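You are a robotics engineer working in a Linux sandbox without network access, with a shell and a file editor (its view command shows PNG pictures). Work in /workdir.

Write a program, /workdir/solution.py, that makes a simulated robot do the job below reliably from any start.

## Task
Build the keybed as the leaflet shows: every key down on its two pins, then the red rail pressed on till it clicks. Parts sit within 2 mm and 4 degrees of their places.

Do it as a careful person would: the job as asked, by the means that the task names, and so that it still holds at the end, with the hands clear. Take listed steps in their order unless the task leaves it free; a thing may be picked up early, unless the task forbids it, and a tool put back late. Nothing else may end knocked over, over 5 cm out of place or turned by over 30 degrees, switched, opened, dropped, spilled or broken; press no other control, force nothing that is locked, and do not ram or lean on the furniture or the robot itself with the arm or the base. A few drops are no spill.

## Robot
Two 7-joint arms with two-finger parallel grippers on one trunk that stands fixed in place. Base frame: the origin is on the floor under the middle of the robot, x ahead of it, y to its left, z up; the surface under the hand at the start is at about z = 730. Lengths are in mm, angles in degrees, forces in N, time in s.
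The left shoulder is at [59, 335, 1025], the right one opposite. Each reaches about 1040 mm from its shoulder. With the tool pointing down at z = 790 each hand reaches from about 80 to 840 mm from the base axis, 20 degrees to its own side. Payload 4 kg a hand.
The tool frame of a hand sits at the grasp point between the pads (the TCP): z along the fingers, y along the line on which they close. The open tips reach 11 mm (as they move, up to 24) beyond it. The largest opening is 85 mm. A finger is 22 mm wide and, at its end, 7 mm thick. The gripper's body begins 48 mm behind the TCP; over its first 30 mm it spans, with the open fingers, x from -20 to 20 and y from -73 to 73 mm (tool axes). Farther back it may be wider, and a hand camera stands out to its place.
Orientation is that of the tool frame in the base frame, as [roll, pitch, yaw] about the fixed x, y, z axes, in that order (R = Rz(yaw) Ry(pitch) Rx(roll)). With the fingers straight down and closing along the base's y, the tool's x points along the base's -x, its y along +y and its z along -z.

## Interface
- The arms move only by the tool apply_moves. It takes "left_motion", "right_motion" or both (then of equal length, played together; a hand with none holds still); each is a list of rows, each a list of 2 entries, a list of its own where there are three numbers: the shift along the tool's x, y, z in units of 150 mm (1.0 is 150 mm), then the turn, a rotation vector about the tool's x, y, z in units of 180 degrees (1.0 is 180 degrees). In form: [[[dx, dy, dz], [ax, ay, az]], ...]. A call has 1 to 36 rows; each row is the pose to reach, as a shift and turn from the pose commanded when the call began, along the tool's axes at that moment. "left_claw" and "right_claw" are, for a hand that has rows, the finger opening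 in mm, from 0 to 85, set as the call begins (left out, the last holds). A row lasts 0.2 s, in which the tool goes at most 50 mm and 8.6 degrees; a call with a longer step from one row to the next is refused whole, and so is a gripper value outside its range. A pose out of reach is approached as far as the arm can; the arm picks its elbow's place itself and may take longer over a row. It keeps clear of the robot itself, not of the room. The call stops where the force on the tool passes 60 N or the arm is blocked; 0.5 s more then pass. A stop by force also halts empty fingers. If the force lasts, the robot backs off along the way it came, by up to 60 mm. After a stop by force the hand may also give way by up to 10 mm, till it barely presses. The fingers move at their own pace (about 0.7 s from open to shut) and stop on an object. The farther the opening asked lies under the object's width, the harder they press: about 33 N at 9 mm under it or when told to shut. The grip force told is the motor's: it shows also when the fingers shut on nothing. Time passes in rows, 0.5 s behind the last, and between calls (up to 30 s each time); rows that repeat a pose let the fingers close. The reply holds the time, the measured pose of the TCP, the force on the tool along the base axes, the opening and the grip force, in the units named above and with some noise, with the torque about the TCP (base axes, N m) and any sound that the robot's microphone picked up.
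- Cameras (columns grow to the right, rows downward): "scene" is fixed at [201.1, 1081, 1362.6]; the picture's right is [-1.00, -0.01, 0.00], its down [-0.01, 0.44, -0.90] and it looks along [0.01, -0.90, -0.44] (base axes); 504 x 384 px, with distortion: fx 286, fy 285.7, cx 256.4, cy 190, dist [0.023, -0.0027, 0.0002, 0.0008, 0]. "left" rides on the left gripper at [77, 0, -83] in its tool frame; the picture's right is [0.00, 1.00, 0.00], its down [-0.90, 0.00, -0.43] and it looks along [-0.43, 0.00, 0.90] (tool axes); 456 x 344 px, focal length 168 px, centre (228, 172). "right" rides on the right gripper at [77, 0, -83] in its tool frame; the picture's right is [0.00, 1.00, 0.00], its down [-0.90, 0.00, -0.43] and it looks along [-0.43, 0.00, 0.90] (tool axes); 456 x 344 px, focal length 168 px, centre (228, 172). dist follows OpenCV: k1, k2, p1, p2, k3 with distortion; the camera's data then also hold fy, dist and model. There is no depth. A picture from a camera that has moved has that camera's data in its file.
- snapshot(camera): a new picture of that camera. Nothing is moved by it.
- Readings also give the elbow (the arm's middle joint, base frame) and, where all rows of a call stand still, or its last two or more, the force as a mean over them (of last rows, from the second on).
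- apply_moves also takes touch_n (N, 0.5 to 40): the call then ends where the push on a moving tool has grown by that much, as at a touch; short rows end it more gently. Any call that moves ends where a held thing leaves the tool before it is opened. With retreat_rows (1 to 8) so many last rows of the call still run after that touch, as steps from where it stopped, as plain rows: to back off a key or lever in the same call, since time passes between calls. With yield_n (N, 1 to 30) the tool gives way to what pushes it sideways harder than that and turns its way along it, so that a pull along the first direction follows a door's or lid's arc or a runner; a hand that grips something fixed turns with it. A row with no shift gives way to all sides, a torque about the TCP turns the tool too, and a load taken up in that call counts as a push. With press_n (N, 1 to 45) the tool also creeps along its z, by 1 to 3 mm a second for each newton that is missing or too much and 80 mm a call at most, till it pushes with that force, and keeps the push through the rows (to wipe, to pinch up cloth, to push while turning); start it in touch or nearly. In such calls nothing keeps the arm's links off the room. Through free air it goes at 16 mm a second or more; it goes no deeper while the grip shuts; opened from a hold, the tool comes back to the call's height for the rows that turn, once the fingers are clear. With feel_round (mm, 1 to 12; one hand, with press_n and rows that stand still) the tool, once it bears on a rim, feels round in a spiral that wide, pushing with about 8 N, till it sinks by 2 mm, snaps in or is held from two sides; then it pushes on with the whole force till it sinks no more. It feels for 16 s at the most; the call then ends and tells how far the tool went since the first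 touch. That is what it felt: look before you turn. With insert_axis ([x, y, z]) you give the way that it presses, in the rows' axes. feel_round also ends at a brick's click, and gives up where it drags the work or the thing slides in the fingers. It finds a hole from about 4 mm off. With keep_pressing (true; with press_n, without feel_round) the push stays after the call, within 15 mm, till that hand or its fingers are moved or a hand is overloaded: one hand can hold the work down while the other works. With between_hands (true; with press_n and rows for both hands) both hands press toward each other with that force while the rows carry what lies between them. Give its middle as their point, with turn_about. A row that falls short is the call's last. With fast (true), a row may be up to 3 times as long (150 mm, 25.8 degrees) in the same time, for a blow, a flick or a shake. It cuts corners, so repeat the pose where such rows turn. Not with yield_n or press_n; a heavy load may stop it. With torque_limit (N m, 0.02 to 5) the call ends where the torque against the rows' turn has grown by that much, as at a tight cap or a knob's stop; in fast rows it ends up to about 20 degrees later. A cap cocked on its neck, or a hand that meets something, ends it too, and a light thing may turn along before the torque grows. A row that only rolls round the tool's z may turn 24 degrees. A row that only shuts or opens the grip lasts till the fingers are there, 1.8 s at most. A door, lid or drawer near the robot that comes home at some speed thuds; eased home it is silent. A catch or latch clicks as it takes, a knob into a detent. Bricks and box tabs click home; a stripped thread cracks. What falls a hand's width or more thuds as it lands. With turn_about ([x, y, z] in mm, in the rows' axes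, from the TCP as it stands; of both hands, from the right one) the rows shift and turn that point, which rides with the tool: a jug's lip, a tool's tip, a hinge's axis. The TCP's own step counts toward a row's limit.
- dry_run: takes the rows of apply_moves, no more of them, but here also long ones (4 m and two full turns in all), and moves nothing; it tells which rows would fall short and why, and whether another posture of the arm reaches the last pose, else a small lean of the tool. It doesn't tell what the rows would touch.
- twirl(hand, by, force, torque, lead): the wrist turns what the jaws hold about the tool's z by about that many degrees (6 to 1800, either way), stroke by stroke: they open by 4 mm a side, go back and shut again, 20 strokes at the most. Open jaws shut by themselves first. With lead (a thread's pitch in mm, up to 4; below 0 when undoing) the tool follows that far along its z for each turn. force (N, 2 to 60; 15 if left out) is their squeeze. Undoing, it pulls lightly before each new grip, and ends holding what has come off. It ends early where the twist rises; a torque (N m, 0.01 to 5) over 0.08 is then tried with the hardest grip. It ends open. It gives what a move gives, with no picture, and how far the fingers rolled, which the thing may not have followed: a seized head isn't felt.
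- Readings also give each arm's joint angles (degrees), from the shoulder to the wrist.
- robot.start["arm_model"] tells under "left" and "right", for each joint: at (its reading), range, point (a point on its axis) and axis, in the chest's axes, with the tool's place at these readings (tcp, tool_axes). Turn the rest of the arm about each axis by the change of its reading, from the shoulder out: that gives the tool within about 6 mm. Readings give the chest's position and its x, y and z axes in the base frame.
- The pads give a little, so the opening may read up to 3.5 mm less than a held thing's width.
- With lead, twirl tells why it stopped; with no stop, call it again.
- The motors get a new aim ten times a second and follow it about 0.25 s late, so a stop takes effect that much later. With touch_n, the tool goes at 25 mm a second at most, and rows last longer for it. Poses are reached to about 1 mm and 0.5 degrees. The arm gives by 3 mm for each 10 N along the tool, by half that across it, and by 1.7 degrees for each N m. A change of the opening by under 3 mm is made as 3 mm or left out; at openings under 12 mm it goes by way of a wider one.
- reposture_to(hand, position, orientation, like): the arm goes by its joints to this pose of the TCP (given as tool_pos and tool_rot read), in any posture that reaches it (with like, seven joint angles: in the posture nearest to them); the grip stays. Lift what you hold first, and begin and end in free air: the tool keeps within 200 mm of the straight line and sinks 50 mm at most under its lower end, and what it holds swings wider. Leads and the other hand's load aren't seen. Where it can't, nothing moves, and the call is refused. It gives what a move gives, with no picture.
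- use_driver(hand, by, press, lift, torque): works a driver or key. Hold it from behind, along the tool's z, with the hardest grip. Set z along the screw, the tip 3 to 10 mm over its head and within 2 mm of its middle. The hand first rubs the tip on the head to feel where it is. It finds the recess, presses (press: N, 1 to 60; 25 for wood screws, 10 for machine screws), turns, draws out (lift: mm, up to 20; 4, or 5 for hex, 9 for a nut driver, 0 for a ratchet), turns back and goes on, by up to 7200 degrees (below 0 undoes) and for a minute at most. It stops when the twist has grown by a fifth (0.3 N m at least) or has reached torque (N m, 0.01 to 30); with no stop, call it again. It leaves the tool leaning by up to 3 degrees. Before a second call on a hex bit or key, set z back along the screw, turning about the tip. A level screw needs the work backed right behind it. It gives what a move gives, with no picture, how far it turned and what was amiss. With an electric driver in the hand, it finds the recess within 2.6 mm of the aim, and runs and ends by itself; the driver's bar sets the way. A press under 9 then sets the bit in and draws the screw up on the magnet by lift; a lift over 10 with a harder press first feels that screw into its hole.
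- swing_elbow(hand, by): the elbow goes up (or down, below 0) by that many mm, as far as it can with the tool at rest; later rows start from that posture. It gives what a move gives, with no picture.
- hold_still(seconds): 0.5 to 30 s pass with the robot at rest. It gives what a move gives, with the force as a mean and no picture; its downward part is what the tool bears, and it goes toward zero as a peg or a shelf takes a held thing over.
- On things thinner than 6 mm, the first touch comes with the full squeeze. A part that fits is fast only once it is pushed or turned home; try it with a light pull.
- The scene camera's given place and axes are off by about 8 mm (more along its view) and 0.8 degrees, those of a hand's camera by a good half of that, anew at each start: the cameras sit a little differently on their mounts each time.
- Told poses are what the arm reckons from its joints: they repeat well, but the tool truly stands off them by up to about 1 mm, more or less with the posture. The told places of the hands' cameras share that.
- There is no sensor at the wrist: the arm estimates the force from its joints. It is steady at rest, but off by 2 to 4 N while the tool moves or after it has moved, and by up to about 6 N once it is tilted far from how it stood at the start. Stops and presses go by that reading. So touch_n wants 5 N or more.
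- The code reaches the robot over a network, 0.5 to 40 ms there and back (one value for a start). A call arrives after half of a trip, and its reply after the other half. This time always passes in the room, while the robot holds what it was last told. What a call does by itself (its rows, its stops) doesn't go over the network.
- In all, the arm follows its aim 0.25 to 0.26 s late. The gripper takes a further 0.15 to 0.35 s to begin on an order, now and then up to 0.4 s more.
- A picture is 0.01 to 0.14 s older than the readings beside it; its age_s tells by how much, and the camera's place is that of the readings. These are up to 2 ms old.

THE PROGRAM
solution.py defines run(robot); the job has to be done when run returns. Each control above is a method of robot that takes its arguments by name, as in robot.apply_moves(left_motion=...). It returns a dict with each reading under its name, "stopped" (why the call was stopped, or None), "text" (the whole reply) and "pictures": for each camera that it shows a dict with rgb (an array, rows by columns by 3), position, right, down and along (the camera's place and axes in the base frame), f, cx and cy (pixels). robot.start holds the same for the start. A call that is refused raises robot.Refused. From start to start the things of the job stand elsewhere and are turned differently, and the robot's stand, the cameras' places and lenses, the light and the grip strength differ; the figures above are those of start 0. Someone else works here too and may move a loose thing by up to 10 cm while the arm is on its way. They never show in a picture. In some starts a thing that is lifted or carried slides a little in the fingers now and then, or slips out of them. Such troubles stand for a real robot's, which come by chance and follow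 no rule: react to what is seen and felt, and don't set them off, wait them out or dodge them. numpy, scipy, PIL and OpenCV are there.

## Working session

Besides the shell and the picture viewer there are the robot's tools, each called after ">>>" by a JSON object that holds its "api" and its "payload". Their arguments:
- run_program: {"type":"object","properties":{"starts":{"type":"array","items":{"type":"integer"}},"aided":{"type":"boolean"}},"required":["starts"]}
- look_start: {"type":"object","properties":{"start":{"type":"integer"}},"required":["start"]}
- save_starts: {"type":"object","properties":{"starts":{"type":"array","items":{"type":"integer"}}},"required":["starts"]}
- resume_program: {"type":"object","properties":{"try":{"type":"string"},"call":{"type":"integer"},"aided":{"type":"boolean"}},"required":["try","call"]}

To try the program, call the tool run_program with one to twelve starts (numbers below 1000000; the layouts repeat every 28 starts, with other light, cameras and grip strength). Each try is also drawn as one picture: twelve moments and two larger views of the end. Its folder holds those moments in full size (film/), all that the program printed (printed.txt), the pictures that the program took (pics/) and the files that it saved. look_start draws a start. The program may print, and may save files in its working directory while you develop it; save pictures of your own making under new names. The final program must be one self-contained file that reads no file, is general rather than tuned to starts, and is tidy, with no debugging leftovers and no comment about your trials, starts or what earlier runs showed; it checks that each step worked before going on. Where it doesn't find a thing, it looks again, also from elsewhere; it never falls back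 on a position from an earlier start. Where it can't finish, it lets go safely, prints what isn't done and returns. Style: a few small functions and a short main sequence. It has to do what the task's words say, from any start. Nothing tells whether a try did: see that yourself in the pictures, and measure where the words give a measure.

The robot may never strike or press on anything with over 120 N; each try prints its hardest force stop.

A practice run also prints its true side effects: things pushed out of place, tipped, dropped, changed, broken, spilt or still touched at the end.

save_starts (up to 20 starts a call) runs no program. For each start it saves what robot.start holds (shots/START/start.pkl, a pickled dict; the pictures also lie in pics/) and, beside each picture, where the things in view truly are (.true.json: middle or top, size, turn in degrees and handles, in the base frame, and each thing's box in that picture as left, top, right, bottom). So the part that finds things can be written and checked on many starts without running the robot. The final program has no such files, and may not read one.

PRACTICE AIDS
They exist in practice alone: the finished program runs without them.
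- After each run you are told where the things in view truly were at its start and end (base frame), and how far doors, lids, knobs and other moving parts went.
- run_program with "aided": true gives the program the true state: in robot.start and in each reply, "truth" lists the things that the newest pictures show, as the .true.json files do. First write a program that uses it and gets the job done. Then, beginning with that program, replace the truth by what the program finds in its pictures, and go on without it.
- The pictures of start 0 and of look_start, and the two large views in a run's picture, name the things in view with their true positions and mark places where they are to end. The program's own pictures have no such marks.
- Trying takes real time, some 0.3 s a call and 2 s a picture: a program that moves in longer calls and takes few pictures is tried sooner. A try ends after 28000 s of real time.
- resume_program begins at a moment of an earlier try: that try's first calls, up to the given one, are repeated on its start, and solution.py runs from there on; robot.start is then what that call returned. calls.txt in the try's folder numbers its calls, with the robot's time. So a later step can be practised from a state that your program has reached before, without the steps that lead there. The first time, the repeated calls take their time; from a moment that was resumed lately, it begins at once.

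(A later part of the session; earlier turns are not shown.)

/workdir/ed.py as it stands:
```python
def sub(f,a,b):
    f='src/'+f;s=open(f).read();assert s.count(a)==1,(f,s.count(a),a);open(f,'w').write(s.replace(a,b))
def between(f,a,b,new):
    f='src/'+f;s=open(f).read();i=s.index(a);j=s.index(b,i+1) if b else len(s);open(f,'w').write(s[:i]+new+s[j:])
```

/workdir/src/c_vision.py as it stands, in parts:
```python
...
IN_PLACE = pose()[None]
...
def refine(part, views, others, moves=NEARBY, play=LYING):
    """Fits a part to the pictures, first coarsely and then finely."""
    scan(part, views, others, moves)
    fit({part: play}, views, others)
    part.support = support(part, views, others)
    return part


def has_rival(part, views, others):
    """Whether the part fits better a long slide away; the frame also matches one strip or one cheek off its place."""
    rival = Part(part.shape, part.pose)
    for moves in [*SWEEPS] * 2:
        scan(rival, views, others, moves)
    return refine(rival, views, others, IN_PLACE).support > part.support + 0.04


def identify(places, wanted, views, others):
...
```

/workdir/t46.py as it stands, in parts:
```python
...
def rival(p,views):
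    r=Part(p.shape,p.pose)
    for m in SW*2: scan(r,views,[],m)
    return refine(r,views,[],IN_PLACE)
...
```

```bash
cd /workdir; cat src/f_job.py; cat build.sh; cat t46.py t47.py
```

```text
# ---------------------------------------------------------------- handling

def sight(bench, arm, part):
    """Sees anew where a lying part is."""
    if arm.load:
        arm.load[0].pose = arm.hand @ inv(arm.load[1])
    if part.on_table:
        views, others, expected = [arm.look()], [other for other in bench.parts if other is not part], level(part.pose)
        fits = [refine(Part(part.shape, expected), views, others, IN_PLACE, UNMOVED)]
        if part is bench.frame or not part.support:
            fits.append(refine(Part(part.shape, expected), views, others))
        seen = max(fits, key=lambda seen: seen.support - norm((seen.pose - expected)[:2, 3]) / 150)
        least = {"black": 0.25, "tan": 0.35}.get(part.shape.colour, 0.44) - 0.02 * bench.mishaps
        if seen.support < least or (part is bench.frame and has_rival(seen, views, others)):
            raise Mishap(f"the {part.shape.name} is not where it was")
        part.pose, part.support = seen.pose, seen.support


def take(bench, arm, part, grip):
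    """Shuts the fingers on a lying part."""
    bench.use(arm).set_fingers(45)
    arm.travel(raised(part.pose @ grip, HOVER))
    sight(bench, arm, part)
    hand = part.pose @ grip
    arm.set_fingers(part.shape.width + (10 if crowding(bench, part, hand[None])[0] < 0.5 else 5))
    arm.move(raised(hand, 28))
    arm.trim(0.7)
    if arm.move(hand, step=4, touch_n=8) and (arm.hand - hand)[2, 3] > 4:
        arm.move(raised(hand, 28), step=8)
        raise Mishap(f"the fingers came down on something at the {part.shape.name}")
    arm.set_fingers(0)
    arm.load = part, pose(*np.where([1, 0, 1, 0, 1, 0], coords(inv(part.pose) @ arm.hand), coords(grip)))
    if arm.opening < 3 and not part.on_table:
        bench.phantoms.append(Part(part.shape, part.pose))
    check_load(arm)


def holds(arm):
    return -1.5 < arm.opening - arm.load[0].shape.width < 3


def check_load(arm):
    if not holds(arm):
        raise Mishap(f"the {arm.load[0].shape.name} is not in the fingers")


def carry(bench, arm, place):
    """Carries the held part gently, just over the height of the keybed."""
    part, grip = arm.load
    points = np.vstack([CORNERS, apply(inv(grip), part.shape.footprint)])
    arm.travel(place @ grip, grip[2, 3] + 57, step=16, fence=functools.partial(fenced, bench, points))
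    check_load(arm)


def let_go(arm, room):
    arm.set_fingers(arm.opening + room)
    arm.load = None
    arm.rise(28)


def put_down(bench, arm, ghosts=()):
    """Lays the held part on a free place, from which it can be carried to its seat."""
    part, grip = arm.load
    places, prices = free_places(bench, part, list(ghosts))
    prices += price(effort(bench, arm, places, grip[None])[:, 0])
    best = prices.argsort()[:60]
    place = places[best[np.argmin(prices[best] + price(crowding(bench, part, places[best] @ grip)))]]
    carry(bench, arm, raised(place, 30))
    arm.move(raised(place @ grip, -1), step=3, touch_n=6)
    part.pose, part.support = place, 0
    let_go(arm, 10)


def hand_over(bench, giver):
    """Passes a toppled part to the other hand, which holds it a quarter turn nearer to upright."""
    (part, _), taker = giver.load, next(arm for arm in bench.arms if arm is not giver)
    shape = toppled(part.shape.upright, 90 * (part.shape.turn[2, 2] < -0.5))
    change = part.shape.turn @ inv(shape.turn)
    meeting = pose(480, 0, TABLE + 85, 90 + 90 * giver.sign * change[1, 2], roll=45 * change[1, 2])
    carry(bench, giver, meeting)
    grip = shape.grips[np.argmin(9 * awkwardness(shape.grips) + taker.strain(meeting @ change @ shape.grips)
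                                 - shape.grips[:, 0, 3] / 10)]
    taker.set_fingers(shape.width + 16)
    taker.travel(meeting @ change @ grip @ pose(z=60))
    check_load(giver)
    if taker.move(meeting @ change @ grip, step=5, touch_n=8):
        taker.move(meeting @ change @ grip @ pose(z=60))
        raise Mishap(f"the {shape.name} cannot be passed to the other hand")
    taker.set_fingers(0)
    giver.set_fingers(giver.opening + 14)
    part.shape, giver.load, taker.load = shape, None, (part, grip)
    giver.move(pose(*giver.aim) @ pose(z=60))
    check_load(taker)
    return bench.use(taker)


def touch(bench, arm, spot, turns=(0,)):
    """Sets shut fingertips lightly on a spot, best with the given arm; gives the arm that did."""
    hands = np.vstack([pose(yaw=yaw) @ grips([(0, 0)], 0) for yaw in turns])
    prices = np.array([2 * price(effort(bench, other, spot[None], hands)[0]) + 0.3 * (other is not arm)
                       for other in bench.arms])
    turn = 1 - (spot @ hands)[:, :2, 0] @ arm.hand[:2, 0]
    which, best = np.unravel_index((prices + awkwardness(hands) + 0.1 * turn).argmin(), prices.shape)
    arm, hand = bench.use(bench.arms[which]), spot @ hands[best]
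    arm.set_fingers(0)
    arm.travel(raised(hand, 20), height=85)
    arm.move(raised(hand, -7), step=1.5, touch_n=6)
    return arm


def draw_out(bench, arm, part):
    """Slides a part away from what it lies against, with the fingertips on its top."""
    shift = way_out(bench, part)
    arm = touch(bench, arm, part.pose @ part.shape.spot)
    arm.move(shift @ pose(*arm.aim), step=3, press_n=6)
    arm.rise(35)
    part.pose, part.support = shift @ part.pose, 0


def leaves_room(grips):
    """Which grips on a toppled part leave room for the other hand."""
    return (grips[..., 0, 3] < 0) & (grips[..., 0, 2] < 0.1)


def lay_aside(bench, part, ghosts=()):
    """Moves a part to a free place; a toppled one is turned on the way."""
    places, prices = free_places(bench, part, list(ghosts))
    grips, fallen = part.shape.grips, part.shape is not part.shape.upright
    if not fallen:
        grips = np.vstack([grips @ pose(z=-FINGER) @ pose(roll=roll) @ pose(z=FINGER) for roll in (0, 7, -7, 14, -14)])
    _, arm, grip = best_carry(bench, part, places, grips, prices[:, None] + 3 * (fallen & ~leaves_room(grips)))
    if crowding(bench, part, (part.pose @ grip)[None])[0] > (1 if bench.mishaps % 3 < 2 else 0.5):
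        return draw_out(bench, arm, part)
    take(bench, arm, part, grip)
    put_down(bench, hand_over(bench, arm) if fallen and leaves_room(grip) else arm, ghosts)


def bring_frame_near(bench):
    """Slides the empty frame toward the robot, if some of its seats are out of reach."""
    for _ in range(5):
        swept, blocking = frame_shift(bench)
        if not swept:
            return
        for part in blocking:
            lay_aside(bench, part, swept)
        _, arm, grip = best_carry(bench, bench.frame, swept[-1].pose[None], FRAME.grips)
        take(bench, arm, bench.frame, grip)
        goal = pose(*(swept[-1].pose - bench.frame.pose)[:2, 3]) @ pose(*arm.aim)
        if not arm.move(goal, step=4, touch_n=25):
            arm.trim(1)
            arm.move(goal, step=2, touch_n=20)
        bench.frame.pose = level(arm.hand @ inv(grip))
        let_go(arm, 10)
        arm.set_fingers(45)
        arm.rise(20)
        sight(bench, arm, bench.frame)
    raise Mishap("the frame cannot be brought within reach")


def confirm(bench, held, opening):
    """Some white keys differ only by a hair in width: names them anew, now that the fingers have measured one.

    Tells whether the held part keeps its name."""
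    whites = [part for part in bench.loose if part.shape in WHITES]
    believed, shapes, held.gauge = held.shape, [part.shape for part in whites], opening
    if held in whites:
        scores = [[part.likeness[shape] - 0.15 * abs(shape.width - (part.gauge or shape.width)) for shape in shapes]
                  for part in whites]
        for i, j in zip(*linear_sum_assignment(scores, maximize=True)):
            whites[i].shape = shapes[j]
    return held.shape is believed


def fetch(bench, shape, seat):
    """Takes up a part of this shape in a grip that also serves at its seat; if there is none, moves the part first."""
    for bearable in (2, 2, 2, 13, 13):
        parts, plans = [part for part in bench.loose if part.shape is shape], []
        if not parts:
            raise Mishap(f"the {shape.name} is not to be seen")
        for part in parts * (1 + (shape is RAIL)):
            part.pose = part.pose @ pose(yaw=180 * (shape is RAIL))
            plans.append((*best_carry(bench, part, (bench.frame.pose @ seat)[None], shape.grips), part, part.pose))
        cost, arm, grip, part, part.pose = min(plans, key=lambda plan: plan[0])
        if cost > bearable:
            lay_aside(bench, part)
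            continue
        take(bench, arm, part, grip)
        if confirm(bench, part, arm.opening):
            return arm
        let_go(arm, 5)
    raise Mishap(f"the {shape.name} cannot be brought to its seat")


def sticks(arm):
    """Pulls lightly; tells whether the held part is fast."""
    height = arm.hand[2, 3]
    arm.push(-5, 6)
    arm.trim(1)
    return arm.hand[2, 3] < height + 6


def lower(arm, hand):
    """Lowers the held part onto its pins, and feels for them where it sticks; tells whether both are well in it."""
    shape = arm.load[0].shape
    deep_enough = hand[2, 3] + (4.5 if shape is RAIL else 8.5)
    for height in (26, 21):
        if not arm.move(raised(hand, height), step=2, touch_n=8):
            arm.trim(0.7)
        check_load(arm)
    arm.move(raised(hand, shape.release), step=1.5, touch_n=6)
    for _ in range(3):
        check_load(arm)
        if arm.hand[2, 3] < deep_enough or not arm.push(8, 3, feel_round=3):
            break
        arm.trim(1)
    check_load(arm)
    return arm.hand[2, 3] < deep_enough or (shape is RAIL and sticks(arm))


def set_on(bench, arm, seat):
    """Sets the held part on its pins and lets it go."""
    part, grip = arm.load
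    carry(bench, arm, raised(bench.frame.pose @ seat, 35))
    for shift in (0, 0, 4, -4):
        sight(bench, arm, bench.frame)
        hand = bench.frame.pose @ seat @ pose(shift) @ grip
        if lower(arm, hand):
            let_go(arm, 5)
            return part
        arm.rise(30)
        arm.move(raised(hand, 35), step=5)
    raise Mishap(f"the {part.shape.name} does not go onto its pins")


def press(bench, arm, spot, force):
    """Presses on a spot with the shut fingertips; gives how high above the spot they stopped."""
    arm = touch(bench, arm, spot, range(0, 180, 15) if force > 20 else (0,))
    if force > 6 and fingertips(arm.hand) > spot[2, 3] - 4:
        arm.push(force, 12, yield_n=5)
    height = fingertips(arm.hand) - spot[2, 3]
    arm.rise(25 + 1.2 * force)
    return height


def press_key(bench, arm, key):
    """Presses a key lightly; tells whether it is down."""
    for force in (6, 15):
        height = press(bench, arm, key.pose @ key.shape.spot, force)
        if -3 < height < 2:
            return True
    if height < 0:
        bench.phantoms.append(Part(key.shape, key.pose))
    return False


def press_rail(bench, arm, rail):
    """Presses the rail till it clicks, in the middle and then at the ends; tells whether it is down."""
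    for x, force in ((0, 33), (85, 40), (-85, 40), (0, 45)):
        height = press(bench, arm, rail.pose @ RAIL.spot @ pose(x), force)
        if any(other.clicked for other in bench.arms):
            return True
    return abs(height) < 0.8


def install(bench, shape, seat):
    """Brings a part of this shape to its seat on the frame and presses it home."""
    arm, part = bench.arms[0], next(filter(bench.in_seat, bench.loose), None)
    if not part:
        arm = fetch(bench, shape, seat)
        part = set_on(bench, arm, seat)
    part.pose, part.support = bench.frame.pose @ seat, 0
    if not (press_rail if shape is RAIL else press_key)(bench, arm, part):
        raise Mishap(f"the {shape.name} is not down in its place")
    bench.loose.remove(part)
    bench.missing.remove(shape)
    bench.frame.shape = carrying(bench.frame.shape, shape, seat)


def clear_hands(bench):
    """Lays down what is held, notes where something was lost, and parks the arms."""
    for arm in sorted(bench.arms, key=lambda arm: arm.load is not None):
        if arm.load and arm.load[0] is not bench.frame:
            part, grip = arm.load
            part.pose, part.support = arm.hand @ inv(grip), 0
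            if holds(arm):
                put_down(bench, arm)
        if arm.load:
            let_go(arm, 12)
        arm.park()


def look_over(bench):
    """Surveys the table, and sets the parts that have fallen upright on it, the topmost first."""
    for _ in range(6):
        clear_hands(bench)
        survey(bench)
        fallen = [part for part in bench.loose if not (part.ready or bench.in_seat(part))]
        if fallen:
            lay_aside(bench, max(fallen, key=lambda part: (part.pose @ part.shape.middle)[2, 3]))
        elif not bench.unseen or bench.mishaps > 1:
            return
        else:
            raise Mishap(f"the {bench.unseen[0].name} is not to be seen")
    raise Mishap("not all parts lie upright")


def persist(bench, step, *details):
    """Does a step; after a mishap it looks over the table again and tries anew."""
    bench.phantoms.clear()
    for bench.mishaps in range(10):
        try:
            if bench.mishaps or not bench.frame:
                look_over(bench)
            return step(bench, *details)
        except (Mishap, bench.robot.Refused) as mishap:
            print("Trying again:", mishap)
    raise Mishap("too many mishaps")


def run(robot):
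    bench = Bench(robot)
    for arm in bench.arms:
        arm.unwind()
    try:
        persist(bench, bring_frame_near)
        for shape, seat in LEAFLET:
            persist(bench, install, shape, seat)
    except Mishap:
        print("Not done:", ", ".join(shape.name for shape in bench.missing))
    for _ in range(3):
        with contextlib.suppress(Mishap, robot.Refused):
            clear_hands(bench)
cd /workdir
cat src/a_base.py src/b_shapes.py src/c_vision.py src/d_arm.py src/e_plan.py src/f_job.py > final.py
if [ "$1" = final ]; then cp final.py solution.py; else cat final.py src/z_debug.py > solution.py; fi
python -c "import ast;ast.parse(open('solution.py').read())"
from dbg import *
import time
SW=[np.array([pose(*(s*np.eye(2)[a]),0,yaw) for s in np.arange(-100,101,1.5) for yaw in range(-9,10,3)]) for a in (0,1)]
def rival(p,views):
    r=Part(p.shape,p.pose)
    for m in SW*2: scan(r,views,[],m)
    return refine(r,views,[],IN_PLACE)
rng=np.random.default_rng(0);T=[];F=[]
for run in sorted(glob.glob('runs/032*')+glob.glob('runs/025*'))[int(sys.argv[1])::2]:
    L=getlog(run[5:])
    for l in L:
        f=[f for f in l['fits'] if f['name']=='frame']
        if not f: continue
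        f=max(f,key=lambda f:f['support'])
        if f['support']<0.44: continue
        v=mkview(l);p=mkpart(f);nb=len(f['boxes']);p.support=support(p,[v])
        t=time.time();r=rival(p,[v]);T.append((nb,p.support,r.support,norm((r.pose-p.pose)[:2,3]),time.time()-t))
        if nb<=11 or rng.random()<0.1:
          for k in range(6):
            d=rng.uniform(10,[50,100][k>2]);a=rng.uniform(0,7);e=p.pose@pose(d*np.cos(a),d*np.sin(a),0,rng.normal()*3*(k%2))
            q=refine(Part(p.shape,e),[v],[],NEARBY)
            if norm((q.pose-p.pose)[:2,3])>2 and q.support>0.4:
                r=rival(q,[v]);F.append((nb,q.support,r.support,norm((r.pose-q.pose)[:2,3]),norm((r.pose-p.pose)[:2,3]),*coords(inv(p.pose)@q.pose)[[0,1,3]]))
    pickle.dump((T,F),open(f'fr{sys.argv[1]}.pkl','wb'))
import pickle,numpy as np
np.set_printoptions(suppress=True)
T,F=[np.vstack(x) for x in zip(*[pickle.load(open(f'/workdir/fr{i}.pkl','rb')) for i in (0,1)])]
print(len(T),'time',T[:,4].mean());print(T[T[:,3]>2].round(2)[:20])
ok=(F[:,3]>3)&(F[:,2]>F[:,1]);print(len(F),ok.sum(),(F[:,4]<2).sum());print(F[~ok].round(2)[:30])
```

```bash
cd /workdir; python - <<'E'
from ed import *
sub('c_vision.py','''    return refine(rival, views, others, IN_PLACE).support > part.support + 0.04
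''','''    refine(rival, views, others, IN_PLACE)
    return norm((rival.pose - part.pose)[:2, 3]) > 3 and rival.support > part.support + 0.04
''')
E
sh build.sh final; grep -n "has_rival" -A7 solution.py | head -30; wc solution.py; awk 'length>120' solution.py | wc -l; python -m pyflakes solution.py 2>&1 | head; cp solution.py old/clean_036.py; python t47.py
```

```text
454:def has_rival(part, views, others):
455-    """Whether the part fits better a long slide away; the frame also matches one strip or one cheek off its place."""
456-    rival = Part(part.shape, part.pose)
457-    for moves in [*SWEEPS] * 2:
458-        scan(rival, views, others, moves)
459-    refine(rival, views, others, IN_PLACE)
460-    return norm((rival.pose - part.pose)[:2, 3]) > 3 and rival.support > part.support + 0.04
461-
--
922:        if seen.support < least or (part is bench.frame and has_rival(seen, views, others)):
923-            raise Mishap(f"the {part.shape.name} is not where it was")
924-        part.pose, part.support = seen.pose, seen.support
925-
926-
927-def take(bench, arm, part, grip):
928-    """Shuts the fingers on a lying part."""
929-    bench.use(arm).set_fingers(45)
 1240  7691 60094 solution.py
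0
python3.13: No module named pyflakes
349 time 0.5858117167792553
[[47.    0.29  0.27 12.73  0.95]
 [47.    0.45  0.42  8.92  1.37]
 [47.    0.45  0.39 10.33  0.92]
 [47.    0.39  0.41  8.35  0.79]]
129 125 122
[[  8.     0.45   0.45   0.01  32.83  -0.01 -32.83  -0.02]
 [  8.     0.53   0.53   0.02  16.97   0.   -16.98  -0.02]
 [  8.     0.43   0.43   0.    33.29   0.02 -33.29  -0.02]
 [  8.     0.51   0.51   0.02  40.35  40.34  -0.08  -0.04]]
```

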